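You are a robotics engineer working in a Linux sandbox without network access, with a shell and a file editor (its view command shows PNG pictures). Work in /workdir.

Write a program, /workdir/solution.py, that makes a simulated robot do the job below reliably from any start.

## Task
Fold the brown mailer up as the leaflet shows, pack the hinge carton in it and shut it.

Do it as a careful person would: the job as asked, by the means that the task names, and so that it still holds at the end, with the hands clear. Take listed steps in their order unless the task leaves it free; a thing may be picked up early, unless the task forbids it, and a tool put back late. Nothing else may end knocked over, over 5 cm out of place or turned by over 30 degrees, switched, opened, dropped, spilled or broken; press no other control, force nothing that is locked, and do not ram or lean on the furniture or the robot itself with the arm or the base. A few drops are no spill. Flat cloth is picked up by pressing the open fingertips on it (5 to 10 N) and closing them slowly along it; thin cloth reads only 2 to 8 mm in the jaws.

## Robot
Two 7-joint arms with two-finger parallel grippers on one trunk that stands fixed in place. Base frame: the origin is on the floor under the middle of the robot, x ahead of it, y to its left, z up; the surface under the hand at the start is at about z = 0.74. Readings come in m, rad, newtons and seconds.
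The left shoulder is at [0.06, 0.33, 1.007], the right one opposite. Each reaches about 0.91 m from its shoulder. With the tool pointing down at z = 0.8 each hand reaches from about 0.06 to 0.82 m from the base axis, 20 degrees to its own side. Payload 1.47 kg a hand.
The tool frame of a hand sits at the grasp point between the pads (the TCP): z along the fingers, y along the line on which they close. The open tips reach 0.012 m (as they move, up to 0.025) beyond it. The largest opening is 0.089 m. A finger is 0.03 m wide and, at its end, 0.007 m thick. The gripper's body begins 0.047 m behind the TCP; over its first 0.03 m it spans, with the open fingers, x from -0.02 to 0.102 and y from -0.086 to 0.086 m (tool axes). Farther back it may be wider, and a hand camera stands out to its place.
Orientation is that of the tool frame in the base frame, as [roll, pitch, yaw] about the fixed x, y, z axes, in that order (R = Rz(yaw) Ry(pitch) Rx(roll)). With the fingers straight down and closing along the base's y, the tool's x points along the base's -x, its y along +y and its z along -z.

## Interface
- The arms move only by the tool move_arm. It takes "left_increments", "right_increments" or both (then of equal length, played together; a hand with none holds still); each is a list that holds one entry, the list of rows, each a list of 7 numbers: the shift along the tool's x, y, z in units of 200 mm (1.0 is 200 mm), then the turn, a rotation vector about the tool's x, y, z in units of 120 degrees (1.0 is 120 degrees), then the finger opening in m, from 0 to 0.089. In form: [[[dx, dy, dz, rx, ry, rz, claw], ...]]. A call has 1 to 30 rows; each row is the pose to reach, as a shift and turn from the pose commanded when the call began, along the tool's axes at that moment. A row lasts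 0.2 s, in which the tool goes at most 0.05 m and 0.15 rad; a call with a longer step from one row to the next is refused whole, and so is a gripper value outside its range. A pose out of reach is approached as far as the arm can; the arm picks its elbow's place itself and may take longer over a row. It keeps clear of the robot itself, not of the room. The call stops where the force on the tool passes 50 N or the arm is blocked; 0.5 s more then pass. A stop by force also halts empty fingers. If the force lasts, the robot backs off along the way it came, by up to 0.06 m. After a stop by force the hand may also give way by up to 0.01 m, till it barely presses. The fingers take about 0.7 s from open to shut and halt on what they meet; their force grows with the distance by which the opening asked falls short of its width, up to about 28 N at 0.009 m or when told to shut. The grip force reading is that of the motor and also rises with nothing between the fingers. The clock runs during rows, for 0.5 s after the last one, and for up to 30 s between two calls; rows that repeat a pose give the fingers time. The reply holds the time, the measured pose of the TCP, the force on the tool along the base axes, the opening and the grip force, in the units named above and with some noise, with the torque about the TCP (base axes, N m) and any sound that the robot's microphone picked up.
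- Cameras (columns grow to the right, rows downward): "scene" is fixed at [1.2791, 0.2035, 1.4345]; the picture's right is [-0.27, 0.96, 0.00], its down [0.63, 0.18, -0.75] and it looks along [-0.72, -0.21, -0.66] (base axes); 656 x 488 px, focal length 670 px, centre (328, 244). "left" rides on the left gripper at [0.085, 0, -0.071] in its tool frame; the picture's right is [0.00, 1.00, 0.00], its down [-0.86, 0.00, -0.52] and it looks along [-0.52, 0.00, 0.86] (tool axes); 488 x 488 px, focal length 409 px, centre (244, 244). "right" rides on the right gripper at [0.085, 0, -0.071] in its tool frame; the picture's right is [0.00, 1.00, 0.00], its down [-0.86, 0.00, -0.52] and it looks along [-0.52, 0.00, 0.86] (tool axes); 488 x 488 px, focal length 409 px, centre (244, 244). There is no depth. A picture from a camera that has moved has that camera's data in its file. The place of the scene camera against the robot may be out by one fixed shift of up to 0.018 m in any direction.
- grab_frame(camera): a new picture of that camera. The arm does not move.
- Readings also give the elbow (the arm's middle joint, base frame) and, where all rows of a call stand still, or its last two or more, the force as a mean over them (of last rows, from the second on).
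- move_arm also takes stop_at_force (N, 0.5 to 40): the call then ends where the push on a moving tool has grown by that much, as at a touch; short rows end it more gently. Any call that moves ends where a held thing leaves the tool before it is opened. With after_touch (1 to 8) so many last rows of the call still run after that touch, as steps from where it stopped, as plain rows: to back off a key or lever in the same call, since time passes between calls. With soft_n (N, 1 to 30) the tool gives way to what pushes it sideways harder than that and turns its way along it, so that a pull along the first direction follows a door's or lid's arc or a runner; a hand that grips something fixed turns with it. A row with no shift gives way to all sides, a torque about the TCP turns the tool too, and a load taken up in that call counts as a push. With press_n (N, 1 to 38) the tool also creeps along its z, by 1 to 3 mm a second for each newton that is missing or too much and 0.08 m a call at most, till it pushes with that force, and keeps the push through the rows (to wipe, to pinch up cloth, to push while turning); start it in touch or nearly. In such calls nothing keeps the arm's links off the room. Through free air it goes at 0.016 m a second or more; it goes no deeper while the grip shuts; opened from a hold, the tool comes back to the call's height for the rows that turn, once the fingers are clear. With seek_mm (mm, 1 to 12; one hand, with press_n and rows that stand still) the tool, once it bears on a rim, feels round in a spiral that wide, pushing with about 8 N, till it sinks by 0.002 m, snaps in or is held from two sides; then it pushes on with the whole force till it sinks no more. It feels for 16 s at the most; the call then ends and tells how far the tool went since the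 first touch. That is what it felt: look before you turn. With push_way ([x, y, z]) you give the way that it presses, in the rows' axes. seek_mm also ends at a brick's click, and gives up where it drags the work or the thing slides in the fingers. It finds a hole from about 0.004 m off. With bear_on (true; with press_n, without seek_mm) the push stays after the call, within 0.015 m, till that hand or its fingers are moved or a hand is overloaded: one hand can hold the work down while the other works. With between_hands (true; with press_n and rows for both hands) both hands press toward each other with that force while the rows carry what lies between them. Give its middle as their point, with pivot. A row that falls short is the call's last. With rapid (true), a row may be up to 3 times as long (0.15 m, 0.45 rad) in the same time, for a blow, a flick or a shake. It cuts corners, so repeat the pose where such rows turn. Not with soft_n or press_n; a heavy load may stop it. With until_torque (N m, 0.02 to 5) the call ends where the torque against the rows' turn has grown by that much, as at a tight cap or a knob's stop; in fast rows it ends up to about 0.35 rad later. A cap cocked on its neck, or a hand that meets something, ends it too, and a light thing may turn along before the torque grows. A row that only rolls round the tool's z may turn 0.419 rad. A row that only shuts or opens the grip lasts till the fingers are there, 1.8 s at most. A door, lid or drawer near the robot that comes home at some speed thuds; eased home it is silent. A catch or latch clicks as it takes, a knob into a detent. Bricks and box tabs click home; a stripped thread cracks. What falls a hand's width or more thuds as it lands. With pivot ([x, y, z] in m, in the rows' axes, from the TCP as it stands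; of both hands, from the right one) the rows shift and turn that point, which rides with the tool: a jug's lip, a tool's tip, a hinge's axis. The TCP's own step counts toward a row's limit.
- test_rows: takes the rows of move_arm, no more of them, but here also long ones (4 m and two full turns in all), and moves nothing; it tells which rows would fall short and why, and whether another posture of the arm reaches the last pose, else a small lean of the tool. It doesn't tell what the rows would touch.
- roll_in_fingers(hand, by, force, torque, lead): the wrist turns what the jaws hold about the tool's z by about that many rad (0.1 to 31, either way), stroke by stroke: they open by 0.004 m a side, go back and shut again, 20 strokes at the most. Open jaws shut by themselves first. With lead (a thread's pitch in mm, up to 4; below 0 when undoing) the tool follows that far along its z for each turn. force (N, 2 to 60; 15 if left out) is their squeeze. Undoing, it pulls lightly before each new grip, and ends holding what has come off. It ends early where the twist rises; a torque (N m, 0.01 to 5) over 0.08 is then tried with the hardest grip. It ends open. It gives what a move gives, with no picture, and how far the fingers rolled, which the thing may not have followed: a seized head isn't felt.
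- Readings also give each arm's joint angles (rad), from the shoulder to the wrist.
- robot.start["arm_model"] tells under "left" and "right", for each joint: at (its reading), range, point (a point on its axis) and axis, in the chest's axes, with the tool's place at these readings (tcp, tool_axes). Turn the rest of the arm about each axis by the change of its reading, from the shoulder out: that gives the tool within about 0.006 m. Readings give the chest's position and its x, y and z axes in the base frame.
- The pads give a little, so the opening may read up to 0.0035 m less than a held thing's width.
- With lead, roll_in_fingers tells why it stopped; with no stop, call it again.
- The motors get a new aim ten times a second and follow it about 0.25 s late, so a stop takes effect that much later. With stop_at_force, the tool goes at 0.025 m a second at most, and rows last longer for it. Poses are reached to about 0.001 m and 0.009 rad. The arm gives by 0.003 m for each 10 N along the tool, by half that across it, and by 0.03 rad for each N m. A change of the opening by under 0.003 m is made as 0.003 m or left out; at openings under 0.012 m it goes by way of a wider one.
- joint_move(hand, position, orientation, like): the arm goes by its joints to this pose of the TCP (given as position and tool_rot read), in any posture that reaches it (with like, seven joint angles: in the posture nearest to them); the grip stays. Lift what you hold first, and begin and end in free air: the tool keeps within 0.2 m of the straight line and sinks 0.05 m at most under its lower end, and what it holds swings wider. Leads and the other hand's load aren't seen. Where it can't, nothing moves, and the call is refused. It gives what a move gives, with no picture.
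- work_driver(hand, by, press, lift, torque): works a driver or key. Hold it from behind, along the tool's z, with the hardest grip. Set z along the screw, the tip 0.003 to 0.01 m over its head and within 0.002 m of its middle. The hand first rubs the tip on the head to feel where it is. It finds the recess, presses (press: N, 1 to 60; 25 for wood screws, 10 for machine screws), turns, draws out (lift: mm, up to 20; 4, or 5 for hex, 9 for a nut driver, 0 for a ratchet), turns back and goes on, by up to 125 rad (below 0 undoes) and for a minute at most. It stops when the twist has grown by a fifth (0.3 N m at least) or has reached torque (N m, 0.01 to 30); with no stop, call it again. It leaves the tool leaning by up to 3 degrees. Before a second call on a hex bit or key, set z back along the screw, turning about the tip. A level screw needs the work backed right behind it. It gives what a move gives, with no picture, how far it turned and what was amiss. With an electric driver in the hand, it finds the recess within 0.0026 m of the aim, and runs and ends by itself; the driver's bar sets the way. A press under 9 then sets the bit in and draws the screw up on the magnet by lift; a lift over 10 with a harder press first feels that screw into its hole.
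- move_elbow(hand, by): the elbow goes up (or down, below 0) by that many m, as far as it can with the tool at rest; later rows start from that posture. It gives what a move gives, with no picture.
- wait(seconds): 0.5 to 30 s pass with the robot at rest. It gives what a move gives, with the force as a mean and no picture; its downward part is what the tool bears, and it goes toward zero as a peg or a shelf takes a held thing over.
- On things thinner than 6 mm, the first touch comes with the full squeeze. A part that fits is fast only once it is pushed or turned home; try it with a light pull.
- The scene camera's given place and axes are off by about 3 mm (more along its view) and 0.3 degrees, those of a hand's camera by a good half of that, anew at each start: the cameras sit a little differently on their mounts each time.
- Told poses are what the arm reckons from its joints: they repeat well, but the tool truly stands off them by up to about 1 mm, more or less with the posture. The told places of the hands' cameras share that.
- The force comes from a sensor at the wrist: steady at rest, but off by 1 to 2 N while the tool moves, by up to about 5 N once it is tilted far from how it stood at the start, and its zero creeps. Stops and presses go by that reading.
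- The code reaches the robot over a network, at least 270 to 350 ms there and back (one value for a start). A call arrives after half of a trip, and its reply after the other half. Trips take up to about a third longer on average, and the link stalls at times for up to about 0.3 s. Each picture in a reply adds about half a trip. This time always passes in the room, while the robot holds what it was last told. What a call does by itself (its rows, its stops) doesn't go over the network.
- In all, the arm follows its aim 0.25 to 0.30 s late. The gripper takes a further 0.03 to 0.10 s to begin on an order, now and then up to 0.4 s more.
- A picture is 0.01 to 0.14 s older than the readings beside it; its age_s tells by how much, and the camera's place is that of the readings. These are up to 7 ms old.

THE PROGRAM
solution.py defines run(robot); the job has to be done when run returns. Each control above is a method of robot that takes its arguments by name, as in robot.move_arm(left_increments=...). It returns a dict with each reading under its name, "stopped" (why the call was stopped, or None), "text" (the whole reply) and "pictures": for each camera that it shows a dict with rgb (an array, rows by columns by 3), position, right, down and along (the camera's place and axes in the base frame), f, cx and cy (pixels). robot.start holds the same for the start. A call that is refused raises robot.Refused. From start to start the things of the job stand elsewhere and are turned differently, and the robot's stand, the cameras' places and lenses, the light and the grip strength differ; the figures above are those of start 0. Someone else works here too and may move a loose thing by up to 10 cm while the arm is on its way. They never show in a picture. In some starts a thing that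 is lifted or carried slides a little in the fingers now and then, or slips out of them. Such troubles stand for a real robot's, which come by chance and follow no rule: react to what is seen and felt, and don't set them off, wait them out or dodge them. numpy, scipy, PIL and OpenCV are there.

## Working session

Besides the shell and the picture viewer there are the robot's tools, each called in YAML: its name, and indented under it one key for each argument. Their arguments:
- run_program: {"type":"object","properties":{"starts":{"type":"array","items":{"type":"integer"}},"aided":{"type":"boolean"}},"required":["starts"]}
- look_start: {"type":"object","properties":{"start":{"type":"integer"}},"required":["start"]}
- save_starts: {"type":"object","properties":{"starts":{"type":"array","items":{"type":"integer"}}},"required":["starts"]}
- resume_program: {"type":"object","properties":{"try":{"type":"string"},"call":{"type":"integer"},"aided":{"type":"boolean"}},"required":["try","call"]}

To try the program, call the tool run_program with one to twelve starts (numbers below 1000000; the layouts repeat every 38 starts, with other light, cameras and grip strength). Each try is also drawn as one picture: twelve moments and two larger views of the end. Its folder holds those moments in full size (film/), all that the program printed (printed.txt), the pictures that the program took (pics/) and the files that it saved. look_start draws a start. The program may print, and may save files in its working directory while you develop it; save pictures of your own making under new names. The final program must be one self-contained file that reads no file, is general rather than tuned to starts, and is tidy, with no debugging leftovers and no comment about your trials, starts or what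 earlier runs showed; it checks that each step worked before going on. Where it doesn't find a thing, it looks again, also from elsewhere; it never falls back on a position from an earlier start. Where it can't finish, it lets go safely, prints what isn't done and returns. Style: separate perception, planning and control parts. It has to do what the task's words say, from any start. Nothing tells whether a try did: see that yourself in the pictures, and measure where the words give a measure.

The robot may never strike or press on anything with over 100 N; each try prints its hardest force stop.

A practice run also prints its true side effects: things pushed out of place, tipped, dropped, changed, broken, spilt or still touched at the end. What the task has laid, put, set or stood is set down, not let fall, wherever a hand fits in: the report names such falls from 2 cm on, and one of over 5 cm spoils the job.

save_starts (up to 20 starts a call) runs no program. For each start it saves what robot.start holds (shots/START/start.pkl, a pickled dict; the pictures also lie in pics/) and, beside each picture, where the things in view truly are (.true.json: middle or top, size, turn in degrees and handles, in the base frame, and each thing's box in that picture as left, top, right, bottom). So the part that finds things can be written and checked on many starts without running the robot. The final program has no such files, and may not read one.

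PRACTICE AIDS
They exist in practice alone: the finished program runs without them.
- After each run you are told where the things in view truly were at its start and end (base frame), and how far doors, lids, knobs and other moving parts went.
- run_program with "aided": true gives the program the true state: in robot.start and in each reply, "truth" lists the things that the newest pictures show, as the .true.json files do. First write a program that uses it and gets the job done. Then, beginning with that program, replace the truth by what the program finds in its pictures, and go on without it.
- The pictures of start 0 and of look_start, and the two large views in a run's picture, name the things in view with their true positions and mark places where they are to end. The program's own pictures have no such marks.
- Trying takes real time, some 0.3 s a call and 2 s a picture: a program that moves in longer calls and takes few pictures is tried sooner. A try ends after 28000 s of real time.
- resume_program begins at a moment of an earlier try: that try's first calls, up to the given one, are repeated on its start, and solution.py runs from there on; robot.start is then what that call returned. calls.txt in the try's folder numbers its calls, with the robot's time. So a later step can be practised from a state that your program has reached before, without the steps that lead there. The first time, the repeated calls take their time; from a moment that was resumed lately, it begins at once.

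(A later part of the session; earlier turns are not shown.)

```bash
cd /workdir && cat src/g_job.py src/z_run.py
```

```text
# ----------------------------------------------------------------------------------------------
# Control. With the lid toward the robot, each hand works on the end of the mailer on its side
# while the other holds the front wall.
# ----------------------------------------------------------------------------------------------

class Hands:
    """The moves that all steps share. Stops are in the mailer's frame unless said otherwise."""

    def __init__(self, arms, eyes):
        self.arms, self.eyes, self.planner = arms, eyes, Planner(arms)
        self.mailer = None
        self.holds = {}

    @property
    def holder(self):
        return next((hand for hand, hold in self.holds.items() if hold == 'wall'), None)

    @property
    def loose(self):
        return not {'wall', 'side', 'press'} & set(self.holds.values())

    @property
    def firm(self):
        """Whether the front wall is kept upright, by a hand or by a finished side."""
        return not self.loose or self.mailer.locked('front')

    def placed(self, stops):
        return moved(self.mailer.frame, stops)

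    def where(self, hand):
        return inverse(self.mailer.frame) @ self.arms.told[hand][0], self.arms.told[hand][1]

    def tip(self, hand):
        """Where the fingertips of a shut hand truly are."""
        return apply(inverse(self.mailer.frame) @ self.arms.tool(hand), finger_reach(0) * Z)

    def push(self, hand):
        return self.mailer.frame[:3, :3].T @ self.arms.force(hand)

    def stroke(self, hand, stops, **options):
        self.arms.move(hand, self.placed(stops), **options)

    def creep(self, hand, stops, force=7):
        """Goes slowly along stops (base frame), and tells whether the fingers have run into something."""
        return bool(self.arms.play(hand, rows_through(self.arms.told[hand], stops, 5), stop_at_force=force))

    def travel(self, hand, stops, ignore=()):
        """Takes a free hand to the first of these stops (base frame) in a posture that suits them all."""
        goal = self.planner.sweep(hand, stops, ignore=ignore)[2]
        if goal is None:
            raise Trouble('the hand cannot get there')
        if abs(stops[0][1] - self.arms.told[hand][1]) > 3:
            self.arms.play(hand, [(self.arms.told[hand][0], stops[0][1])])
        if abs(self.arms.joints(hand) - goal).max() > 0.04:
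            for joints in self.planner.route(hand, goal, self.mailer, ignore):
                self.arms.jump(hand, joints)

    def park(self, hand):
        if np.linalg.norm(self.arms.tool(hand)[:3, 3] - rest_pose(hand)[:3, 3]) > 20:
            self.travel(hand, [(rest_pose(hand), self.arms.told[hand][1])])

    def view(self, hand, target, sides):
        """Aims the camera of a free hand at a point from one of these bearings, and tells whether it could."""
        views = [viewpoint(target, side, out, up) for out, up in ((80, 310), (30, 340), (150, 360), (300, 280)) for side in sides]
        with contextlib.suppress(Trouble):
            self.travel(hand, [self.planner.outlook(hand, views)])
            return True
        return False

    def watch(self, hand, coming=()):
        self.travel(hand, [self.planner.post(hand, self.mailer, coming)])

    def outlooks(self, still):
        """Takes the free hands from one place to the next from which they see the mailer."""
        free = [hand for hand in HANDS if hand not in self.holds]
        if still:
            yield
        for hand in free:
            self.watch(hand)
        yield
        for hand in free:
            if self.view(hand, self.mailer.frame[:3, 3], [-END[hand] * side for side in (30, 60, 90)]):
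                yield

    def held(self, mailer):
        """A mailer that has been seen, set right by where the hand on its front wall is."""
        if not self.holder:
            return mailer
        felt = mailer.held_by(self.arms.tool(self.holder))
        return felt if felt.offset(mailer) < 8 else mailer

    def look(self, changes=(), still=False):
        """Finds the mailer anew. `changes` are the angles that the last stroke should have left."""
        if self.holder and self.arms.opening(self.holder) < 0.3:
            self.let_go(self.holder)
        before, self.mailer = self.mailer, self.held(self.mailer.copy(changes))
        for _ in self.outlooks(still):
            found = self.eyes.mailer(self.eyes.views(), self.mailer, changes, bool(self.holder))
            if found:
                self.mailer = self.held(found)
                return
        self.mailer = before
        raise Trouble('the mailer is not to be seen')

    def check_place(self):
        """A mailer that no hand holds may have been moved."""
        planned = self.mailer
        self.look(still=True)
        if planned.offset(self.mailer) > 25:
            raise Trouble('the mailer has been moved')
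        if planned.offset(self.mailer) < 5:
            self.mailer = planned

    def reach(self, strokes):
        """Takes hands to the beginnings of their strokes (hand -> stops), and makes sure of the mailer's place."""
        def go():
            for hand, stops in placed.items():
                self.travel(hand, stops)

        placed = {hand: self.placed(stops) for hand, stops in strokes.items()}
        go()
        if self.loose:
            self.check_place()
            go()

    def bear_on(self, hand, spot, force):
        self.travel(hand, self.placed([raised(spot, 110), spot]))
        self.holds[hand] = 'press'
        self.stroke(hand, [raised(spot, 110), raised(spot, 12), spot])
        self.arms.bear(hand, force)

    def let_go(self, hand):
        """Takes the load off a hand, opens it if it grips something, and draws it back."""
        hold, opening = self.holds.pop(hand, None), self.arms.opening(hand)
        if hold == 'carton' and opening > CARTON[1] - 5:
            self.creep(hand, [raised(self.arms.told[hand], -75)], 4)
        if hold in ('wall', 'side') or opening > self.arms.told[hand][1] + 1:
            opening = min(WIDE, opening + {'wall': 17 if self.firm else 29, 'side': 50}.get(hold, 12))
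        here = self.arms.tool(hand), opening
        ways = [[drawn_back(here, 12), raised(drawn_back(here, back), 120 - back)] for back in (120, 55, 15)]
        way = rated(ways[::-1] if hold in ('press', 'stop') else ways, lambda stops: self.planner.sweep(hand, stops, True, ('carton',))[0])[1]
        self.arms.move(hand, [here] * 3 + (way or ways[1]))

    def clear_off(self):
        """Lets go of everything and takes both hands out of the way, the one that does not hold first."""
        for hand in sorted(HANDS, key=lambda hand: hand in self.holds):
            if hand in self.holds or self.arms.tool(hand)[2, 3] < TABLE + 220:
                self.let_go(hand)
        for hand in HANDS:
            self.park(hand)

    def take_hold(self, hand, grip, opening, then=()):
        entry = wall_entry(self.mailer, grip, opening)
        self.reach({hand: entry + list(then)})
        self.stroke(hand, entry[:2])
        if self.creep(hand, self.placed(entry[2:])):
            raise Trouble('the fingers have run into something at the front wall')
        self.stroke(hand, [(grip[0], opening * share) for share in (0.7, 0.45, 0.2, 0, 0)])
        self.holds[hand] = 'wall'
        if not 0.3 < self.arms.opening(hand) < 5:
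            raise Trouble('the front wall is not in the jaws')

    def hold_with(self, hand):
        """Has this hand hold the front wall, and the other let go."""
        other = other_hand(hand)
        if self.holds.get(hand) != 'wall':
            if hand in self.holds:
                self.let_go(hand)
            opening = 22 if self.holder or self.mailer.locked('front') else 44
            self.take_hold(hand, self.planner.wall_hold(hand, self.mailer, opening), opening)
        if other in self.holds:
            self.let_go(other)

    def slide_to(self, station):
        if station is not self.mailer:
            grip = self.where(self.holder)
            self.arms.move(self.holder, [(place.frame @ grip[0], 0.0) for place in self.planner.slide(self.mailer, station)])
            self.mailer = station
            self.look()
            if not self.holder or station.offset(self.mailer) > 30:
                raise Trouble('the mailer has slipped in the fingers')

    def set_up(self, hand, strokes, then=lambda station: 1):
        """Has the other hand hold the mailer where this one has room for one of the strokes, and says for which."""
        holder = other_hand(hand)
        self.hold_with(holder)
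        grip = self.where(holder)

        def rate(option):
            station, variant = option
            rating, body = self.planner.rate_slide(holder, grip, self.mailer, station)
            if rating >= 0:
                rating = min(rating, self.planner.rate(hand, moved(station.frame, strokes[variant]), body))
            return (rating if rating < 0 else min(rating, then(station))) * (1.3 if station is self.mailer else 1)

        station, variant = best(itertools.product(self.planner.stations(self.mailer), strokes), rate)
        if station is not self.mailer:
            self.park(hand)
            self.slide_to(station)
        return variant

    def feel_height(self, hand, stop_at, level):
        """Lowers a fingertip on what lies at about this level, and gives the height that it gets down to."""
        self.stroke(hand, [stop_at(level + up) for up in (20, 8, 4, 0, -4)])
        return self.tip(hand)[2]

    def feel_edge(self, hand, stop_at, way, reach, force):
        """Presses a fingertip on an edge that lies about `reach` out along `way`.

        The fingertip comes in a little high, so as not to catch on the table's rim. Gives how far out the edge
        truly lies, and by how much the two arms give under the force.
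        """
        self.stroke(hand, [raised(stop_at(reach + 9), 2.2)], stride=4)
        free, holder = self.push(hand) @ way, self.tip(other_hand(hand))
        self.stroke(hand, [raised(stop_at(reach + 2), 2.2)] + [stop_at(reach + 2)] * 2, stride=4)
        reach -= force / 2.2
        for _ in range(7):
            self.stroke(hand, [stop_at(reach)], stride=4)
            felt = self.push(hand) @ way - free
            if abs(felt - force) < 0.17 * force:
                lag = self.tip(hand) - apply(self.where(hand)[0], finger_reach(0) * Z)
                give = (lag + holder - self.tip(other_hand(hand))) @ way
                return reach + give, give
            reach -= np.clip((force - felt) / 1.8, -4, 5)
        raise Trouble('the edge of the card is not where it was seen')


class Job(Hands):
    """The steps of the leaflet, the packing and the shutting."""

    def __init__(self, arms, eyes):
        super().__init__(arms, eyes)
        self.attempt = 0
        self.pressed = []

    def find_blank(self):
        """Looks for the leaflet and the blank from high above the table, and gives the views that show them."""
        starts = {hand: self.arms.tool(hand) for hand in HANDS}
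        for back, out in ((0, 0), (110, 0), (0, 110), (-70, 50)):
            for hand, frame in starts.items():
                above = shift(max(0, TABLE + 380 - frame[2, 3]) * Z) @ frame
                way = [above] * (not back + out) + [shift((-back, -END[hand] * out, 0)) @ above]
                self.arms.move(hand, [(one, WIDE) for one in way])
            views = self.eyes.views()
            leaflet, self.mailer = self.eyes.leaflet(views), self.eyes.blank(views)
            if leaflet and self.mailer:
                self.planner.things['leaflet'] = leaflet
                return views
        self.mailer = None
        raise Trouble('the blank and the leaflet are not to be seen')

    def circle(self):
        """Views of the blank from opposite sides with each hand, or None if it has been moved meanwhile."""
        views = []
        for hand in HANDS:
            self.park(other_hand(hand))
            for sides in ((-90, -60, -120, -150), (90, 60, 120)):
                if not self.view(hand, self.mailer.frame[:3, 3], [-END[hand] * side for side in sides]):
                    continue
                views += self.eyes.views(('scene', hand))
                planned, self.mailer = self.mailer, self.eyes.blank(views[-2:], self.mailer) or self.mailer
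                if planned.offset(self.mailer) > 15:
                    return None
        return views

    def survey(self):
        """Finds the things, and learns how the cameras sit from views of the flat blank."""
        first = self.find_blank()
        around = self.circle()
        views = self.circle() if around is None else first + around
        if not views:
            raise Trouble('the blank does not lie still')
        self.mailer = self.eyes.calibrate(self.mailer, views)
        self.planner.things['leaflet'], self.planner.rim = self.eyes.leaflet(views), self.eyes.rim(views)
        with contextlib.suppress(Trouble):
            self.planner.things['carton'] = self.eyes.carton(first, self.mailer) or self.find_carton()

    def fold_front(self):
        """One hand pins the floor while the other lifts the front wall by its edge and folds it up."""
        def whole(sway, place, flip):
            return [front_blade(place, flip, 112, 110), front_blade(place, flip, 112, 0)] + front_stroke(place, flip, sway)

        sway, place, flip = best(itertools.product((0, -12, -22, 12), (30, -30), (1, -1)),
                                 lambda option: self.planner.rate('left', self.placed(whole(*option))))
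        swept = np.vstack(self.planner.sweep('left', self.placed(whole(sway, place, flip)))[1])
        spots = [pin((place, -15), bearing(toward), lean, bearing(toward + roll))
                 for lean, rolls in ((20, (0, 90, -90)), (33, (90, -90)), (45, (90, -90)))
                 for toward in (-90, -125, -155) for roll in rolls]
        spot = best(spots, lambda one: self.planner.rate('right', self.placed([raised(one, 110), one]), swept))
        self.park('right')
        self.reach({'left': whole(sway, place, flip), 'right': [raised(spot, 110), spot]})
        self.bear_on('right', spot, 26)
        blade, edge = partial(front_blade, place, flip), HALF_WIDTH + WALL
        if self.mailer.angles['front'] < 14:
            low = self.feel_height('left', lambda up: blade(edge - 20, up), CARD) - CARD - (1.2, 1.8, 0.0)[self.attempt % 3]
            self.stroke('left', [blade(edge - 20, 9), blade(edge + 9, 9)])
            edge, give = self.feel_edge('left', lambda out: blade(out, low), Y, edge, 14)
            self.stroke('left', front_pry(place, flip, edge - WALL, give, low))
        self.stroke('left', front_stroke(place, flip, sway, edge - WALL))
        self.let_go('right')
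        self.look({'front': 73})

    def break_back(self):
        """Starts the back wall's crease: the wall is pinned and the floor swung up."""
        spots = [pin((55, -75), bearing(toward), 42, bearing(toward + roll)) for toward in (-30, -55) for roll in (-90, 90)]
< truncated lines 308-340 >
...ting if rating < 0 else min(rating, self.planner.rate_pair(
                'left', moved(station.frame, stroke), moved(station.frame, [raised(spot, 110), spot])))

        strokes = [back_stroke(self.mailer, 35, flip) for flip in (-1, 1)]
        station, stroke = best(itertools.product(self.planner.stations(self.mailer), strokes), rate)
        self.slide_to(station)
        self.bear_on('right', spot, 18)
        self.let_go('left')
        self.reach({'left': stroke})
        self.stroke('left', stroke)
        self.look({'back': 64, 'front': 73})

    def fold_ear(self, wall, end):
        hand = WORKER[end]
        self.set_up(hand, {0: sum(ear_stroke(self.mailer, wall, end), [])})
        there, back = ear_stroke(self.mailer, wall, end)
        self.reach({hand: there + back})
        self.stroke(hand, there)
        self.stroke(hand, back)
        self.look({(wall + ' ear', end): 88} | ({'back': 50} if wall == 'back' else {}))

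    def lift_side(self, end):
        hand = WORKER[end]
        blade = partial(side_blade, end, 25)
        whole = [blade(SIDE_END + 14, 90), *sum(side_lift(end), [])]
        self.set_up(hand, {0: whole})
        self.reach({hand: whole})
        low = max(-1.2, self.feel_height(hand, lambda up: blade(SIDE_END + 14, up), 0) - 0.5)
        edge, give = self.feel_edge(hand, lambda out: blade(out, low), end * X, SIDE_END, 6)
        for stroke in side_lift(end, edge - SIDE_END + HALF_LENGTH, give, low):
            self.stroke(hand, stroke)
        self.look({('outer', end): 42, ('top', end): 11})

    def hold_ears(self, end):
        """Keeps both long walls upright with one hand, so that the other is free for the first side."""
        def rate_rolls(station):
            return min(self.planner.rate_support(station),
                       *(self.planner.rate_pair(WORKER[side], moved(station.frame, side_scoop(side) + side_roll(side)),
                                                moved(station.frame, [side_vice(-side, 9)])) for side in (1, -1)))

        hand = WORKER[end]
        self.set_up(hand, {0: notch_stroke(self.mailer, end)}, rate_rolls)
        stroke = notch_stroke(self.mailer, end)
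        self.reach({hand: stroke})
        free = self.push(hand)
        self.stroke(hand, stroke)
        self.holds[hand] = 'press'
        for _ in range(2):
            step = np.clip((self.push(hand) - free - 20 * Z) / 2.2, -4, 4) * (0, 1, 1)
            self.stroke(hand, moved(shift(step), [self.where(hand)]))
        if (self.push(hand) - free)[2] < 10:
            raise Trouble('the fingers have missed the ears')
        self.let_go(other_hand(hand))
        self.look({'back': 88, 'front': 90})
        if self.mailer.angles['back'] < 76:
            raise Trouble('the ears have slipped from under the fingers')

    def hold_side(self, end):
        """Has a hand hold its finished double wall, and the other let go."""
        hand = WORKER[end]
        if self.holds.get(hand) != 'side':
            entry = moved(shift(12 * end * X), [side_vice(end, 42, 130), side_vice(end, 42)])
            self.reach({hand: entry})
            self.stroke(hand, entry)
            self.pinch_side(end)
        if other_hand(hand) in self.holds:
            self.let_go(other_hand(hand))

    def pinch_side(self, end):
        hand = WORKER[end]
        self.holds[hand] = 'side'
        for opening in (32, 26, 21, 17, 13, 9):
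            self.stroke(hand, [side_vice(end, opening)])
        self.stroke(hand, [(side_vice(end, 9)[0], 0.0)] * 3)
        if not 7.5 < self.arms.opening(hand) < 11:
            raise Trouble('the double wall has not come together')

    def roll_side(self, end):
        """Rolls a side over its ears and pinches it till its tab is in the slot. The hand keeps its hold."""
        hand = WORKER[end]
        if self.mailer.angles['outer', end] < 12:
            self.lift_side(end)
        if self.mailer.rolled(-end):
            self.hold_side(-end)
            self.look({'back': 85})
        else:
            self.hold_ears(-end)
        scoop, roll = side_scoop(end), side_roll(end)
        self.reach({hand: scoop + roll})
        self.stroke(hand, scoop)
        self.stroke(hand, roll)
        self.pinch_side(end)
        self.mailer = self.mailer.copy({('outer', end): 90, ('top', end): 80, ('inner', end): 100})

    def seat_side(self, end):
        """Lets go of a double wall and presses it down flat."""
        hand = WORKER[end]
        if not self.mailer.rolled(end):
            self.roll_side(end)
        if self.holds.get(hand) != 'side':
            self.hold_side(end)
        loose = side_vice(end, 9)[0], 60.0
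        self.stroke(hand, [loose] * 4 + [raised(loose, 62)] + [side_top(end, 68)] * 4)
        self.holds[hand] = 'press'
        self.stroke(hand, [side_top(end, 59)], stride=3)
        self.arms.bear(hand, 20 if end in self.pressed else 14)
        self.stroke(hand, [side_top(end, 60), side_top(end, 130)])
        del self.holds[hand]
        self.pressed.append(end)
        self.mailer = self.mailer.copy({'front': 89, 'back': 89, ('top', end): 91, ('inner', end): 88})
        self.look({('outer', end): 90})

    def seated(self, end, presses):
        """One press will do if both tabs have been heard to drop into their slots."""
        return self.mailer.rolled(end) and self.pressed.count(end) >= (1 if self.arms.clicks > 1 else presses)

    def fold_tuck(self):
        hand = WORKER[-1]
        entry, there, back = tuck_stroke(self.mailer, -1)
        self.set_up(hand, {0: entry + there + back})
        self.reach({hand: entry + there + back})
        self.stroke(hand, entry)
        if not 0.3 < self.arms.opening(hand) < 5:
            raise Trouble('the tuck is not in the jaws')
        self.stroke(hand, there)
        self.stroke(hand, back)
        self.look({'tuck': 55})

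    def fold_wing(self, end):
        hand = WORKER[end]
        rise = self.set_up(hand, {rise: sum(wing_stroke(self.mailer, end, rise), []) for rise in (34, 45)})
        there, back = wing_stroke(self.mailer, end, rise)
        self.reach({hand: there + back})
        self.stroke(hand, there)
        self.stroke(hand, back)
        self.look({('wing', end): 94})

    def make_room(self, rate):
        """Frees both hands, with the mailer at a place that has a good rating."""
        if rate(self.mailer) < 0.5:
            self.set_up('right', {0: [(inverse(self.mailer.frame) @ rest_pose('right'), 0.0)]}, rate)
        for hand in list(self.holds):
            self.let_go(hand)

    def find_carton(self, hands=HANDS):
        """Looks for the carton, if need be with these hands from several places."""
        def outlooks():
            yield
            last = [self.planner.things['carton'].frame[:3, 3]] if 'carton' in self.planner.things else []
            around = [self.mailer.frame[:3, 3] + (x, y, 0) for x, y in ((300, -100), (0, 0), (150, -150))]
            for target, hand in itertools.product(last + around, hands):
                self.park(other_hand(hand))
                if self.view(hand, target, (180, 150, 210, 120)):
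                    yield

        for _ in outlooks():
            carton = self.eyes.carton(self.eyes.views(), self.mailer)
            if carton:
                self.planner.things['carton'] = carton
                return carton
        raise Trouble('the carton is not to be seen')

    def come_to_carton(self, hand, carton, stops):
        """Takes a hand over the first of these stops (base frame), and gives the carton's motion if that is slight."""
        stops = [raised(stops[0], 70, WIDE), *stops]
        self.travel(hand, stops, ('carton',))
        seen = self.find_carton([hand])
        yaw = wrap(heading(seen.frame[:3, 0]) - heading(carton.frame[:3, 0]), 180)
        way = seen.frame[:3, 3] - carton.frame[:3, 3]
        if np.linalg.norm(way) + abs(yaw) > 25:
            return None
        self.travel(hand, stops, ('carton',))
        return shift(way) @ turn(Z, yaw, carton.frame[:3, 3])

    def grip_carton(self, hand, carton, stops):
        """Grips the carton at the first of these stops (base frame), unless it has been moved."""
        motion = self.come_to_carton(hand, carton, stops)
        if motion is None:
            return False
        grip, = moved(motion, stops[:1])
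        self.arms.move(hand, [raised(grip, height, WIDE) for height in (70, 30)])
        if self.creep(hand, [(grip[0], WIDE)]):
            raise Trouble('the fingers have run into something at the carton')
        self.arms.move(hand, [(grip[0], opening) for opening in (78, 70, 62, 54, 0, 0)])
        if abs(self.arms.opening(hand) - CARTON[1]) > 5:
            raise Trouble('the carton is not in the jaws')
        self.holds[hand] = 'carton'
        self.arms.move(hand, [raised(grip, 8)], laden=True)
        return True

    def drag_carton(self, carton):
        """Draws the carton nearer with a fingertip on its top."""
        hand, stops = self.planner.drag(carton, self.mailer)
        self.park(other_hand(hand))
        motion = self.come_to_carton(hand, carton, stops)
        if motion is None:
            return
        touch, end = moved(motion, stops)
        self.arms.move(hand, [raised(touch, up) for up in (70, 60, 50, 38, 25, 12)])
        if self.creep(hand, [raised(touch, -7)], 3):
            depth = self.arms.tool(hand)[2, 3] - touch[0][2, 3] - 4
            self.arms.move(hand, [raised(touch, depth), raised(end, depth)], stride=9)
        self.arms.move(hand, [raised(self.arms.told[hand], up) for up in (15, 50)])
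        self.park(hand)

    def packed(self):
        carton = self.planner.things.get('carton')
        return bool(carton) and all(abs(apply(inverse(self.mailer.frame), carton.frame[:3, 3])[:2]) < (40, 32))

    def pack(self):
        """Brings the carton within easy reach, grips it from above and sets it down in the mailer."""
        self.make_room(lambda station: self.planner.rate(PACKER, moved(station.frame, packing(-1)[0]), ignore=('carton',)))
        for _ in range(9):
            carton = self.find_carton()
            if self.packed():
                return
            rating, way = self.planner.way_in(carton, self.mailer)
            if rating < 0.6:
                self.drag_carton(carton)
                continue
            self.park(PACKER)
            self.watch(other_hand(PACKER), way[0])
            if self.grip_carton(PACKER, carton, way[0]):
                self.put_in(PACKER, way[1])
                self.find_carton()
                return

    def put_in(self, hand, flip):
        there, down, away = packing(flip)
        self.stroke(hand, there[:1], stride=25, laden=True)
        self.check_place()
        self.stroke(hand, there, stride=20, laden=True)
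        self.creep(hand, self.placed(down), 5)
        if self.where(hand)[0][2, 3] > down[-1][0][2, 3] + 8:
            self.stroke(hand, there[::-1], stride=20, laden=True)
            raise Trouble('the carton does not go down to the floor')
        del self.holds[hand]
        self.stroke(hand, moved(shift(self.where(hand)[0][:3, 3] - down[-1][0][:3, 3]), away))
        self.look()

    def shut(self):
        """Makes sure that the flaps are still folded; then one hand stands behind the mailer and the other shuts the lid."""
        def rate(option, station):
            end, flip = option
            return self.planner.rate_pair(WORKER[-end], moved(station.frame, sum(lid_stroke(self.mailer, flip), [])),
                                          moved(station.frame, [raised(backstop(end, 25), 70), backstop(end, 0)]))

        for step in self.flap_steps():
            self.carry_out(*step)
        options = ((1, 1), (1, -1), (-1, -1), (-1, 1))
        self.planner.things.pop('carton', None)
        self.make_room(lambda station: rated(options, lambda option: rate(option, station))[0])
        end, flip = best(options, lambda option: rate(option, self.mailer))
        stopper, hand = WORKER[end], WORKER[-end]
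        swing, press = lid_stroke(self.mailer, flip)
        entry = [raised(backstop(end, 25), 70)] + [backstop(end, gap) for gap in (25, 8, 0)]
        self.park(hand)
        self.reach({stopper: entry, hand: swing + press})
        self.stroke(stopper, entry)
        self.holds[stopper] = 'stop'
        self.stroke(hand, swing)
        self.stroke(hand, press)
        self.stroke(hand, [raised(press[-1], 15), raised(press[-1], 150)])
        self.let_go(stopper)
        self.mailer = self.mailer.copy({'tuck': 89})
        self.look({'lid': 89})

    def beyond(self, name, angle):
        return lambda: self.mailer.angles[name] > angle

    def flap_steps(self):
        yield 'tuck', self.fold_tuck, self.beyond('tuck', 35)
        for end in (-1, 1):
            yield f'{WORKER[end]} wing', partial(self.fold_wing, end), self.beyond(('wing', end), 82)

    def steps(self):
        """Each step with its name and with the test that it has worked."""
        yield 'front wall', self.fold_front, self.beyond('front', 55)
        yield "back wall's crease", self.break_back, self.beyond('back', 17)
        yield 'back wall', self.fold_back, self.beyond('back', 55)
        for end, side in WORKER.items():
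            for wall in ('back', 'front'):
                yield f'{side} {wall} ear', partial(self.fold_ear, wall, end), self.beyond((wall + ' ear', end), 72)
            yield f'{side} outer wall', partial(self.lift_side, end), self.beyond(('outer', end), 22)
        for end, side in WORKER.items():
            yield f'{side} inner wall', partial(self.roll_side, end), lambda end=end: self.mailer.rolled(end)
        for presses, (end, side) in itertools.product((1, 2), WORKER.items()):
            yield f'{side} tab', partial(self.seat_side, end), partial(self.seated, end, presses)
        yield from self.flap_steps()
        yield 'packing', self.pack, self.packed
        yield 'shutting', self.shut, lambda: self.mailer.shut

    def carry_out(self, name, step, done):
        """Tries a step till it has worked."""
        for self.attempt in range(5):
            if done():
                return
            try:
                step()
            except Trouble as trouble:
                print(f'Trouble with the {name}: {trouble}')
                self.clear_off()
                self.look()
        if not done():
            raise Trouble(f'the {name} has not worked')


def run(robot):
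    arms = Arms(robot)
    job = Job(arms, Eyes(arms))
    steps_left = list(job.steps())
    try:
        job.survey()
        while steps_left:
            job.carry_out(*steps_left[0])
            del steps_left[0]
        print('The mailer is folded, packed and shut.')
    except Trouble as trouble:
        print(f'Giving up, as {trouble}. Not done:', ', '.join(dict.fromkeys(name for name, _, _ in steps_left)))
    finally:
        if job.mailer:
            with contextlib.suppress(Trouble):
                job.clear_off()
```

run_program:
  starts: [67,105,71,72,73,74,75,76,77,78,79,80]
  aided: true

```text
start 67: the program ran to its end; ended at 804 s after 382 calls; force stops 0; side effects: none; picture: runs/050_start67/film.png
truly, at the start (base frame, m): brown mailer middle [0.611, 0.126, 0.741], turned -179.0 degrees; hinge carton middle [0.831, -0.1, 0.753], turned 158.0 degrees; brown mailer inside top [0.611, 0.122, 0.743], turned -179.0 degrees; mailer leaflet middle [0.55, -0.254, 0.873], turned 180.0 degrees; brown mailer right front ear middle [0.502, 0.199, 0.741], turned to -0.0 degrees (shut 90.0, open 0.0); brown mailer right inner wall middle [0.44, 0.122, 0.741], turned to 0.0 degrees (shut 90.0, open 0.0); brown mailer right wall top middle [0.468, 0.123, 0.741], turned to -0.0 degrees (shut 90.0, open 0.0); brown mailer right outer wall middle [0.497, 0.123, 0.741], turned to -0.0 degrees (shut 90.0, open 0.0); brown mailer front wall middle [0.609, 0.203, 0.741], turned to 0.0 degrees (shut 90.0, open 0.0); brown mailer right lid wing middle [0.519, -0.029, 0.741], turned to 0.0 degrees (shut 90.0, open 0.0); brown mailer right back ear middle [0.506, 0.048, 0.741], turned to 0.0 degrees (shut 90.0, open 0.0); brown mailer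 tuck flap middle [0.616, -0.098, 0.741], turned to -0.0 degrees (shut 90.0, open 0.0); brown mailer lid middle [0.614, -0.026, 0.741], turned to -0.0 degrees (shut 90.0, open 0.0); brown mailer back wall middle [0.613, 0.049, 0.741], turned to -0.0 degrees (shut 90.0, open 0.0); brown mailer left front ear middle [0.716, 0.204, 0.741], turned to -0.0 degrees (shut 90.0, open 0.0); brown mailer left outer wall middle [0.725, 0.129, 0.741], turned to -0.0 degrees (shut 90.0, open 0.0)
truly, at the end (base frame, m): mailer leaflet middle [0.55, -0.254, 0.873], turned 180.0 degrees; brown mailer right wall top middle [0.486, 0.221, 0.793], turned to 89.3 degrees (shut 90.0, open 0.0); brown mailer right outer wall middle [0.486, 0.224, 0.767], turned to 89.4 degrees (shut 90.0, open 0.0); brown mailer right lid wing middle [0.485, 0.212, 0.772], turned to 94.2 degrees (shut 90.0, open 0.0); brown mailer lid middle [0.484, 0.136, 0.79], turned to 91.3 degrees (shut 90.0, open 0.0); brown mailer back wall middle [0.434, 0.136, 0.767], turned to 91.3 degrees (shut 90.0, open 0.0); brown mailer tuck flap middle [0.534, 0.136, 0.766], turned to 88.2 degrees (shut 90.0, open 0.0); brown mailer front wall middle [0.537, 0.135, 0.767], turned to 89.1 degrees (shut 90.0, open 0.0)
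truly, parts that move: brown mailer right front ear turns from 90 (shut) to 0 (open) degrees: -0 at the start, -0.6 to 169.5 on the way, 89.4 at the end; brown mailer right inner wall turns from 90 (shut) to 0 (open) degrees: 0 at the start, 0 to 104.4 on the way, 89.9 at the end; brown mailer right wall top turns from 90 (shut) to 0 (open) degrees: -0 at the start, -0 to 99.5 on the way, 89.3 at the end; brown mailer right outer wall turns from 90 (shut) to 0 (open) degrees: -0 at the start, -0.2 to 90.5 on the way, 89.4 at the end; brown mailer front wall turns from 90 (shut) to 0 (open) degrees: 0 at the start, 0 to 132.2 on the way, 89.1 at the end; brown mailer right lid wing turns from 90 (shut) to 0 (open) degrees: 0 at the start, -8.6 to 172 on the way, 94.2 at the end; brown mailer right back ear turns from 90 (shut) to 0 (open) degrees: 0 at the start, -1.2 to 169.5 on the way, 89.4 at the end; brown mailer tuck flap turns from 90 (shut) to 0 (open) degrees: -0 at the start, -0 to 115.5 on the way, 88.2 at the end
DONE (484.5 135.5 -90.5) front=90 back=88 lid=93 tuck=89 fe+=88 be+=90 w+=96 o+=91 t+=91 i+=88 fe-=88 be-=88 w-=94 o-=89 t-=91 i-=88 []

start 105: the program ran to its end; ended at 787 s after 382 calls; force stops 0; side effects: none; picture: runs/050_start105/film.png
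truly, at the start (base frame, m): brown mailer middle [0.611, 0.126, 0.741], turned -179.0 degrees; hinge carton middle [0.831, -0.099, 0.753], turned 158.0 degrees; brown mailer inside top [0.611, 0.122, 0.743], turned -179.0 degrees; mailer leaflet middle [0.55, -0.254, 0.873], turned 180.0 degrees; brown mailer right front ear middle [0.502, 0.199, 0.741], turned to -0.0 degrees (shut 90.0, open 0.0); brown mailer right inner wall middle [0.44, 0.122, 0.741], turned to 0.0 degrees (shut 90.0, open 0.0); brown mailer right wall top middle [0.468, 0.123, 0.741], turned to -0.0 degrees (shut 90.0, open 0.0); brown mailer right outer wall middle [0.497, 0.124, 0.741], turned to -0.0 degrees (shut 90.0, open 0.0); brown mailer right lid wing middle [0.519, -0.029, 0.741], turned to 0.0 degrees (shut 90.0, open 0.0); brown mailer front wall middle [0.609, 0.203, 0.741], turned to 0.0 degrees (shut 90.0, open 0.0); brown mailer tuck flap middle [0.616, -0.098, 0.741], turned to -0.0 degrees (shut 90.0, open 0.0); brown mailer right back ear middle [0.506, 0.048, 0.741], turned to 0.0 degrees (shut 90.0, open 0.0); brown mailer lid middle [0.614, -0.026, 0.741], turned to -0.0 degrees (shut 90.0, open 0.0); brown mailer back wall middle [0.613, 0.049, 0.741], turned to -0.0 degrees (shut 90.0, open 0.0); brown mailer left front ear middle [0.716, 0.204, 0.741], turned to -0.0 degrees (shut 90.0, open 0.0); brown mailer left lid wing middle [0.71, -0.025, 0.741], turned to 0.0 degrees (shut 90.0, open 0.0)
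truly, at the end (base frame, m): mailer leaflet middle [0.55, -0.254, 0.873], turned 180.0 degrees; brown mailer right wall top middle [0.484, 0.223, 0.793], turned to 86.5 degrees (shut 90.0, open 0.0); brown mailer right outer wall middle [0.484, 0.226, 0.767], turned to 89.4 degrees (shut 90.0, open 0.0); brown mailer right lid wing middle [0.483, 0.213, 0.772], turned to 95.0 degrees (shut 90.0, open 0.0); brown mailer right inner wall middle [0.484, 0.219, 0.768], turned to 92.7 degrees (shut 90.0, open 0.0); brown mailer lid middle [0.483, 0.138, 0.79], turned to 91.2 degrees (shut 90.0, open 0.0); brown mailer back wall middle [0.433, 0.138, 0.767], turned to 91.4 degrees (shut 90.0, open 0.0); brown mailer tuck flap middle [0.532, 0.138, 0.766], turned to 88.3 degrees (shut 90.0, open 0.0); brown mailer front wall middle [0.535, 0.138, 0.767], turned to 89.1 degrees (shut 90.0, open 0.0)
truly, parts that move: brown mailer right front ear turns from 90 (shut) to 0 (open) degrees: -0 at the start, -0.6 to 171.7 on the way, 89.4 at the end; brown mailer right inner wall turns from 90 (shut) to 0 (open) degrees: 0 at the start, 0 to 108.8 on the way, 92.7 at the end; brown mailer right wall top turns from 90 (shut) to 0 (open) degrees: -0 at the start, -0 to 88.3 on the way, 86.5 at the end; brown mailer right outer wall turns from 90 (shut) to 0 (open) degrees: -0 at the start, -0 to 89.9 on the way, 89.4 at the end; brown mailer right lid wing turns from 90 (shut) to 0 (open) degrees: 0 at the start, -7.9 to 172 on the way, 95 at the end; brown mailer front wall turns from 90 (shut) to 0 (open) degrees: 0 at the start, 0 to 133.2 on the way, 89.1 at the end; brown mailer tuck flap turns from 90 (shut) to 0 (open) degrees: -0 at the start, -0 to 127.5 on the way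, 88.3 at the end; brown mailer right back ear turns from 90 (shut) to 0 (open) degrees: 0 at the start, -1.3 to 171.4 on the way, 89.4 at the end
DONE (482.8 138.1 -89.8) front=90 back=87 lid=93 tuck=89 fe+=88 be+=90 w+=95 o+=90 t+=91 i+=88 fe-=88 be-=88 w-=94 o-=89 t-=91 i-=88 []

start 71: the program ran to its end; ended at 883 s after 431 calls; force stops 1, the hardest at 50 N; side effects: none; picture: runs/050_start71/film.png
truly, at the start (base frame, m): brown mailer middle [0.516, -0.019, 0.741], turned 126.0 degrees; hinge carton middle [0.716, -0.169, 0.753], turned 175.0 degrees; brown mailer inside top [0.513, -0.022, 0.743], turned 126.0 degrees; mailer leaflet middle [0.55, -0.354, 0.873], turned 180.0 degrees; brown mailer right inner wall middle [0.416, 0.119, 0.741], turned to 0.0 degrees (shut 90.0, open 0.0); brown mailer right wall top middle [0.432, 0.096, 0.741], turned to -0.0 degrees (shut 90.0, open 0.0); brown mailer right outer wall middle [0.449, 0.073, 0.741], turned to -0.0 degrees (shut 90.0, open 0.0); brown mailer right front ear middle [0.515, 0.112, 0.741], turned to -0.0 degrees (shut 90.0, open 0.0); brown mailer right back ear middle [0.392, 0.023, 0.741], turned to 0.0 degrees (shut 90.0, open 0.0); brown mailer front wall middle [0.578, 0.026, 0.741], turned to 0.0 degrees (shut 90.0, open 0.0); brown mailer left lid wing middle [0.448, -0.187, 0.741], turned to 0.0 degrees (shut 90.0, open 0.0); brown mailer right lid wing middle [0.336, -0.032, 0.741], turned to 0.0 degrees (shut 90.0, open 0.0); brown mailer back wall middle [0.454, -0.065, 0.741], turned to -0.0 degrees (shut 90.0, open 0.0); brown mailer left back ear middle [0.518, -0.151, 0.741], turned to 0.0 degrees (shut 90.0, open 0.0); brown mailer tuck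 flap middle [0.335, -0.151, 0.741], turned to -0.0 degrees (shut 90.0, open 0.0); brown mailer lid middle [0.393, -0.109, 0.741], turned to -0.0 degrees (shut 90.0, open 0.0)
truly, at the end (base frame, m): mailer leaflet middle [0.55, -0.354, 0.873], turned 180.0 degrees; brown mailer right wall top middle [0.483, 0.121, 0.793], turned to 89.3 degrees (shut 90.0, open 0.0); brown mailer right outer wall middle [0.483, 0.125, 0.767], turned to 89.4 degrees (shut 90.0, open 0.0); brown mailer right lid wing middle [0.483, 0.112, 0.772], turned to 92.8 degrees (shut 90.0, open 0.0)
truly, parts that move: brown mailer right inner wall turns from 90 (shut) to 0 (open) degrees: 0 at the start, -0.6 to 104.2 on the way, 89.9 at the end; brown mailer right wall top turns from 90 (shut) to 0 (open) degrees: -0 at the start, -0.8 to 99 on the way, 89.3 at the end; brown mailer right outer wall turns from 90 (shut) to 0 (open) degrees: -0 at the start, -0.6 to 90.5 on the way, 89.4 at the end; brown mailer right front ear turns from 90 (shut) to 0 (open) degrees: -0 at the start, -0.8 to 172 on the way, 89.4 at the end; brown mailer right back ear turns from 90 (shut) to 0 (open) degrees: 0 at the start, -1.4 to 169.4 on the way, 89.4 at the end; brown mailer front wall turns from 90 (shut) to 0 (open) degrees: 0 at the start, 0 to 132.6 on the way, 89 at the end; brown mailer left lid wing turns from 90 (shut) to 0 (open) degrees: 0 at the start, 0 to 172 on the way, 94.6 at the end; brown mailer right lid wing turns from 90 (shut) to 0 (open) degrees: 0 at the start, -8.6 to 172 on the way, 92.8 at the end
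DONE (479.9 35.7 -90.9) front=90 back=88 lid=93 tuck=89 fe+=88 be+=88 w+=97 o+=90 t+=91 i+=88 fe-=88 be-=88 w-=94 o-=89 t-=91 i-=88 ["Trouble with the back wall's crease: stopped in row 6 (left hand): the force on the tool passed its limit at 5", 'Trouble with the packing: the carton is not in the jaws']

start 72: the program ran to its end; ended at 446 s after 208 calls; force stops 0; side effects: none; picture: runs/050_start72/film.png
truly, at the start (base frame, m): brown mailer middle [0.614, 0.223, 0.741], turned -176.0 degrees; hinge carton middle [0.85, 0.03, 0.753], turned 144.0 degrees; brown mailer inside top [0.614, 0.219, 0.743], turned -176.0 degrees; mailer leaflet middle [0.65, -0.154, 0.873], turned 180.0 degrees; brown mailer right front ear middle [0.502, 0.291, 0.741], turned to -0.0 degrees (shut 90.0, open 0.0); brown mailer right lid wing middle [0.53, 0.064, 0.741], turned to 0.0 degrees (shut 90.0, open 0.0); brown mailer right inner wall middle [0.443, 0.211, 0.741], turned to 0.0 degrees (shut 90.0, open 0.0); brown mailer right wall top middle [0.471, 0.213, 0.741], turned to -0.0 degrees (shut 90.0, open 0.0); brown mailer right outer wall middle [0.5, 0.215, 0.741], turned to -0.0 degrees (shut 90.0, open 0.0); brown mailer tuck flap middle [0.63, 0.0, 0.741], turned to -0.0 degrees (shut 90.0, open 0.0); brown mailer front wall middle [0.608, 0.3, 0.741], turned to 0.0 degrees (shut 90.0, open 0.0); brown mailer right back ear middle [0.512, 0.14, 0.741], turned to 0.0 degrees (shut 90.0, open 0.0); brown mailer lid middle [0.625, 0.071, 0.741], turned to -0.0 degrees (shut 90.0, open 0.0); brown mailer back wall middle [0.619, 0.146, 0.741], turned to -0.0 degrees (shut 90.0, open 0.0); brown mailer left front ear middle [0.715, 0.306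, 0.741], turned to -0.0 degrees (shut 90.0, open 0.0); brown mailer left lid wing middle [0.72, 0.077, 0.741], turned to 0.0 degrees (shut 90.0, open 0.0)
truly, at the end (base frame, m): brown mailer middle [0.48, 0.237, 0.741], turned 91.0 degrees; hinge carton middle [0.85, 0.03, 0.753], turned 144.0 degrees; brown mailer inside top [0.476, 0.237, 0.743], turned 91.0 degrees; brown mailer tuck flap middle [0.334, 0.236, 0.886], turned to 1.1 degrees (shut 90.0, open 0.0); brown mailer right lid wing middle [0.372, 0.331, 0.827], turned to 0.2 degrees (shut 90.0, open 0.0); brown mailer lid middle [0.373, 0.236, 0.826], turned to 0.5 degrees (shut 90.0, open 0.0); brown mailer right back ear middle [0.414, 0.344, 0.761], turned to -1.1 degrees (shut 90.0, open 0.0); brown mailer left lid wing middle [0.374, 0.141, 0.827], turned to 0.5 degrees (shut 90.0, open 0.0); brown mailer right front ear middle [0.538, 0.345, 0.764], turned to -0.5 degrees (shut 90.0, open 0.0); brown mailer back wall middle [0.414, 0.237, 0.763], turned to 56.3 degrees (shut 90.0, open 0.0); brown mailer right wall top middle [0.479, 0.38, 0.742], turned to -0.0 degrees (shut 90.0, open 0.0); brown mailer right inner wall middle [0.478, 0.408, 0.742], turned to -0.0 degrees (shut 90.0, open 0.0); brown mailer right outer wall middle [0.479, 0.351, 0.742], turned to 0.1 degrees (shut 90.0, open 0.0); brown mailer front wall middle [0.54, 0.238, 0.765], turned to 71.6 degrees (shut 90.0, open 0.0); brown mailer left back ear middle [0.435, 0.151, 0.774], turned to 87.4 degrees (shut 90.0, open 0.0); brown mailer left front ear middle [0.519, 0.152, 0.771], turned to 88.5 degrees (shut 90.0, open 0.0)
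truly, parts that move: brown mailer right front ear turns from 90 (shut) to 0 (open) degrees: -0 at the start, -0.7 to -0 on the way, -0.5 at the end; brown mailer right lid wing turns from 90 (shut) to 0 (open) degrees: 0 at the start, 0 to 0.3 on the way, 0.2 at the end; brown mailer right inner wall turns from 90 (shut) to 0 (open) degrees: 0 at the start, 0 to 0 on the way, -0 at the end; brown mailer right wall top turns from 90 (shut) to 0 (open) degrees: -0 at the start, -0 to -0 on the way, -0 at the end; brown mailer right outer wall turns from 90 (shut) to 0 (open) degrees: -0 at the start, -0 to 0.8 on the way, 0.1 at the end; brown mailer tuck flap turns from 90 (shut) to 0 (open) degrees: -0 at the start, -0 to 2 on the way, 1.1 at the end; brown mailer front wall turns from 90 (shut) to 0 (open) degrees: 0 at the start, 0 to 132.1 on the way, 71.6 at the end; brown mailer right back ear turns from 90 (shut) to 0 (open) degrees: 0 at the start, -1.4 to 0.2 on the way, -1.1 at the end
GAVE UP the right outer wall has not worked []

start 73: the program ran to its end; ended at 782 s after 379 calls; force stops 0; side effects: none; picture: runs/050_start73/film.png
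truly, at the start (base frame, m): brown mailer middle [0.592, 0.082, 0.741], turned -173.0 degrees; hinge carton middle [0.858, -0.039, 0.753], turned 17.0 degrees; brown mailer inside top [0.593, 0.078, 0.743], turned -173.0 degrees; mailer leaflet middle [0.55, -0.304, 0.873], turned 180.0 degrees; brown mailer right front ear middle [0.477, 0.145, 0.741], turned to -0.0 degrees (shut 90.0, open 0.0); brown mailer right lid wing middle [0.516, -0.081, 0.741], turned to 0.0 degrees (shut 90.0, open 0.0); brown mailer right back ear middle [0.495, -0.005, 0.741], turned to 0.0 degrees (shut 90.0, open 0.0); brown mailer front wall middle [0.584, 0.158, 0.741], turned to 0.0 degrees (shut 90.0, open 0.0); brown mailer right wall top middle [0.451, 0.066, 0.741], turned to -0.0 degrees (shut 90.0, open 0.0); brown mailer right outer wall middle [0.479, 0.069, 0.741], turned to -0.0 degrees (shut 90.0, open 0.0); brown mailer right inner wall middle [0.423, 0.063, 0.741], turned to 0.0 degrees (shut 90.0, open 0.0); brown mailer tuck flap middle [0.618, -0.14, 0.741], turned to -0.0 degrees (shut 90.0, open 0.0); brown mailer lid middle [0.61, -0.069, 0.741], turned to -0.0 degrees (shut 90.0, open 0.0); brown mailer back wall middle [0.601, 0.006, 0.741], turned to -0.0 degrees (shut 90.0, open 0.0); brown mailer left front ear middle [0.69, 0.17, 0.741], turned to -0.0 degrees (shut 90.0, open 0.0); brown mailer left lid wing middle [0.705, -0.059, 0.741], turned to 0.0 degrees (shut 90.0, open 0.0)
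truly, at the end (base frame, m): brown mailer middle [0.489, 0.088, 0.741], turned 91.0 degrees; mailer leaflet middle [0.55, -0.304, 0.873], turned 180.0 degrees; brown mailer right wall top middle [0.487, 0.173, 0.793], turned to 89.3 degrees (shut 90.0, open 0.0); brown mailer right outer wall middle [0.487, 0.176, 0.767], turned to 89.4 degrees (shut 90.0, open 0.0); brown mailer right lid wing middle [0.487, 0.164, 0.772], turned to 94.0 degrees (shut 90.0, open 0.0); brown mailer lid middle [0.488, 0.088, 0.79], turned to 91.0 degrees (shut 90.0, open 0.0)
truly, parts that move: brown mailer right front ear turns from 90 (shut) to 0 (open) degrees: -0 at the start, -0.5 to 171.8 on the way, 89.4 at the end; brown mailer right lid wing turns from 90 (shut) to 0 (open) degrees: 0 at the start, -7.7 to 172 on the way, 94 at the end; brown mailer right back ear turns from 90 (shut) to 0 (open) degrees: 0 at the start, -0.9 to 166.9 on the way, 89.4 at the end; brown mailer front wall turns from 90 (shut) to 0 (open) degrees: 0 at the start, 0 to 131.7 on the way, 89.1 at the end; brown mailer right wall top turns from 90 (shut) to 0 (open) degrees: -0 at the start, -0 to 96.6 on the way, 89.3 at the end; brown mailer right outer wall turns from 90 (shut) to 0 (open) degrees: -0 at the start, -0.1 to 90.5 on the way, 89.4 at the end; brown mailer right inner wall turns from 90 (shut) to 0 (open) degrees: 0 at the start, 0 to 102.7 on the way, 89.9 at the end; brown mailer tuck flap turns from 90 (shut) to 0 (open) degrees: -0 at the start, -0 to 111.2 on the way, 88.5 at the end
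DONE (488.3 87.5 -88.6) front=90 back=88 lid=93 tuck=89 fe+=90 be+=88 w+=94 o+=90 t+=91 i+=88 fe-=88 be-=88 w-=94 o-=87 t-=91 i-=88 []

start 74: the program ran to its end; ended at 795 s after 381 calls; force stops 0; side effects: none; picture: runs/050_start74/film.png
truly, at the start (base frame, m): brown mailer middle [0.581, 0.005, 0.741], turned 175.0 degrees; hinge carton middle [0.746, -0.151, 0.753], turned 98.0 degrees; brown mailer inside top [0.581, 0.001, 0.743], turned 175.0 degrees; mailer leaflet middle [0.564, -0.347, 0.873], turned 180.0 degrees; brown mailer right lid wing middle [0.472, -0.139, 0.741], turned to 0.0 degrees (shut 90.0, open 0.0); brown mailer right inner wall middle [0.411, 0.02, 0.741], turned to 0.0 degrees (shut 90.0, open 0.0); brown mailer right wall top middle [0.439, 0.018, 0.741], turned to -0.0 degrees (shut 90.0, open 0.0); brown mailer right front ear middle [0.481, 0.09, 0.741], turned to -0.0 degrees (shut 90.0, open 0.0); brown mailer right outer wall middle [0.468, 0.015, 0.741], turned to -0.0 degrees (shut 90.0, open 0.0); brown mailer tuck flap middle [0.56, -0.219, 0.741], turned to -0.0 degrees (shut 90.0, open 0.0); brown mailer right back ear middle [0.468, -0.061, 0.741], turned to 0.0 degrees (shut 90.0, open 0.0); brown mailer lid middle [0.567, -0.147, 0.741], turned to -0.0 degrees (shut 90.0, open 0.0); brown mailer back wall middle [0.574, -0.072, 0.741], turned to -0.0 degrees (shut 90.0, open 0.0); brown mailer front wall middle [0.588, 0.081, 0.741], turned to 0.0 degrees (shut 90.0, open 0.0); brown mailer left lid wing middle [0.662, -0.157, 0.741], turned to 0.0 degrees (shut 90.0, open 0.0); brown mailer left back ear middle [0.681, -0.081, 0.741], turned to 0.0 degrees (shut 90.0, open 0.0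)
truly, at the end (base frame, m): mailer leaflet middle [0.564, -0.347, 0.873], turned 180.0 degrees; brown mailer right wall top middle [0.486, 0.123, 0.793], turned to 88.7 degrees (shut 90.0, open 0.0); brown mailer right outer wall middle [0.486, 0.126, 0.767], turned to 89.4 degrees (shut 90.0, open 0.0); brown mailer right lid wing middle [0.486, 0.113, 0.772], turned to 92.9 degrees (shut 90.0, open 0.0)
truly, parts that move: brown mailer right lid wing turns from 90 (shut) to 0 (open) degrees: 0 at the start, -9.2 to 172 on the way, 92.9 at the end; brown mailer right inner wall turns from 90 (shut) to 0 (open) degrees: 0 at the start, 0 to 108.7 on the way, 90.5 at the end; brown mailer right wall top turns from 90 (shut) to 0 (open) degrees: -0 at the start, -0 to 99.2 on the way, 88.7 at the end; brown mailer right front ear turns from 90 (shut) to 0 (open) degrees: -0 at the start, -0.7 to 170.3 on the way, 89.4 at the end; brown mailer right outer wall turns from 90 (shut) to 0 (open) degrees: -0 at the start, -0.1 to 90.5 on the way, 89.4 at the end; brown mailer tuck flap turns from 90 (shut) to 0 (open) degrees: -0 at the start, -0 to 121.5 on the way, 88.5 at the end; brown mailer right back ear turns from 90 (shut) to 0 (open) degrees: 0 at the start, -1.3 to 168.9 on the way, 89.4 at the end; brown mailer lid turns from 90 (shut) to 0 (open) degrees: -0 at the start, -1.4 to 91 on the way, 91 at the end
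DONE (485.7 37.2 -89.6) front=90 back=88 lid=93 tuck=89 fe+=88 be+=90 w+=95 o+=89 t+=91 i+=88 fe-=88 be-=88 w-=93 o-=90 t-=91 i-=88 []

start 75: the program ran to its end; ended at 772 s after 378 calls; force stops 0; side effects: none; picture: runs/050_start75/film.png
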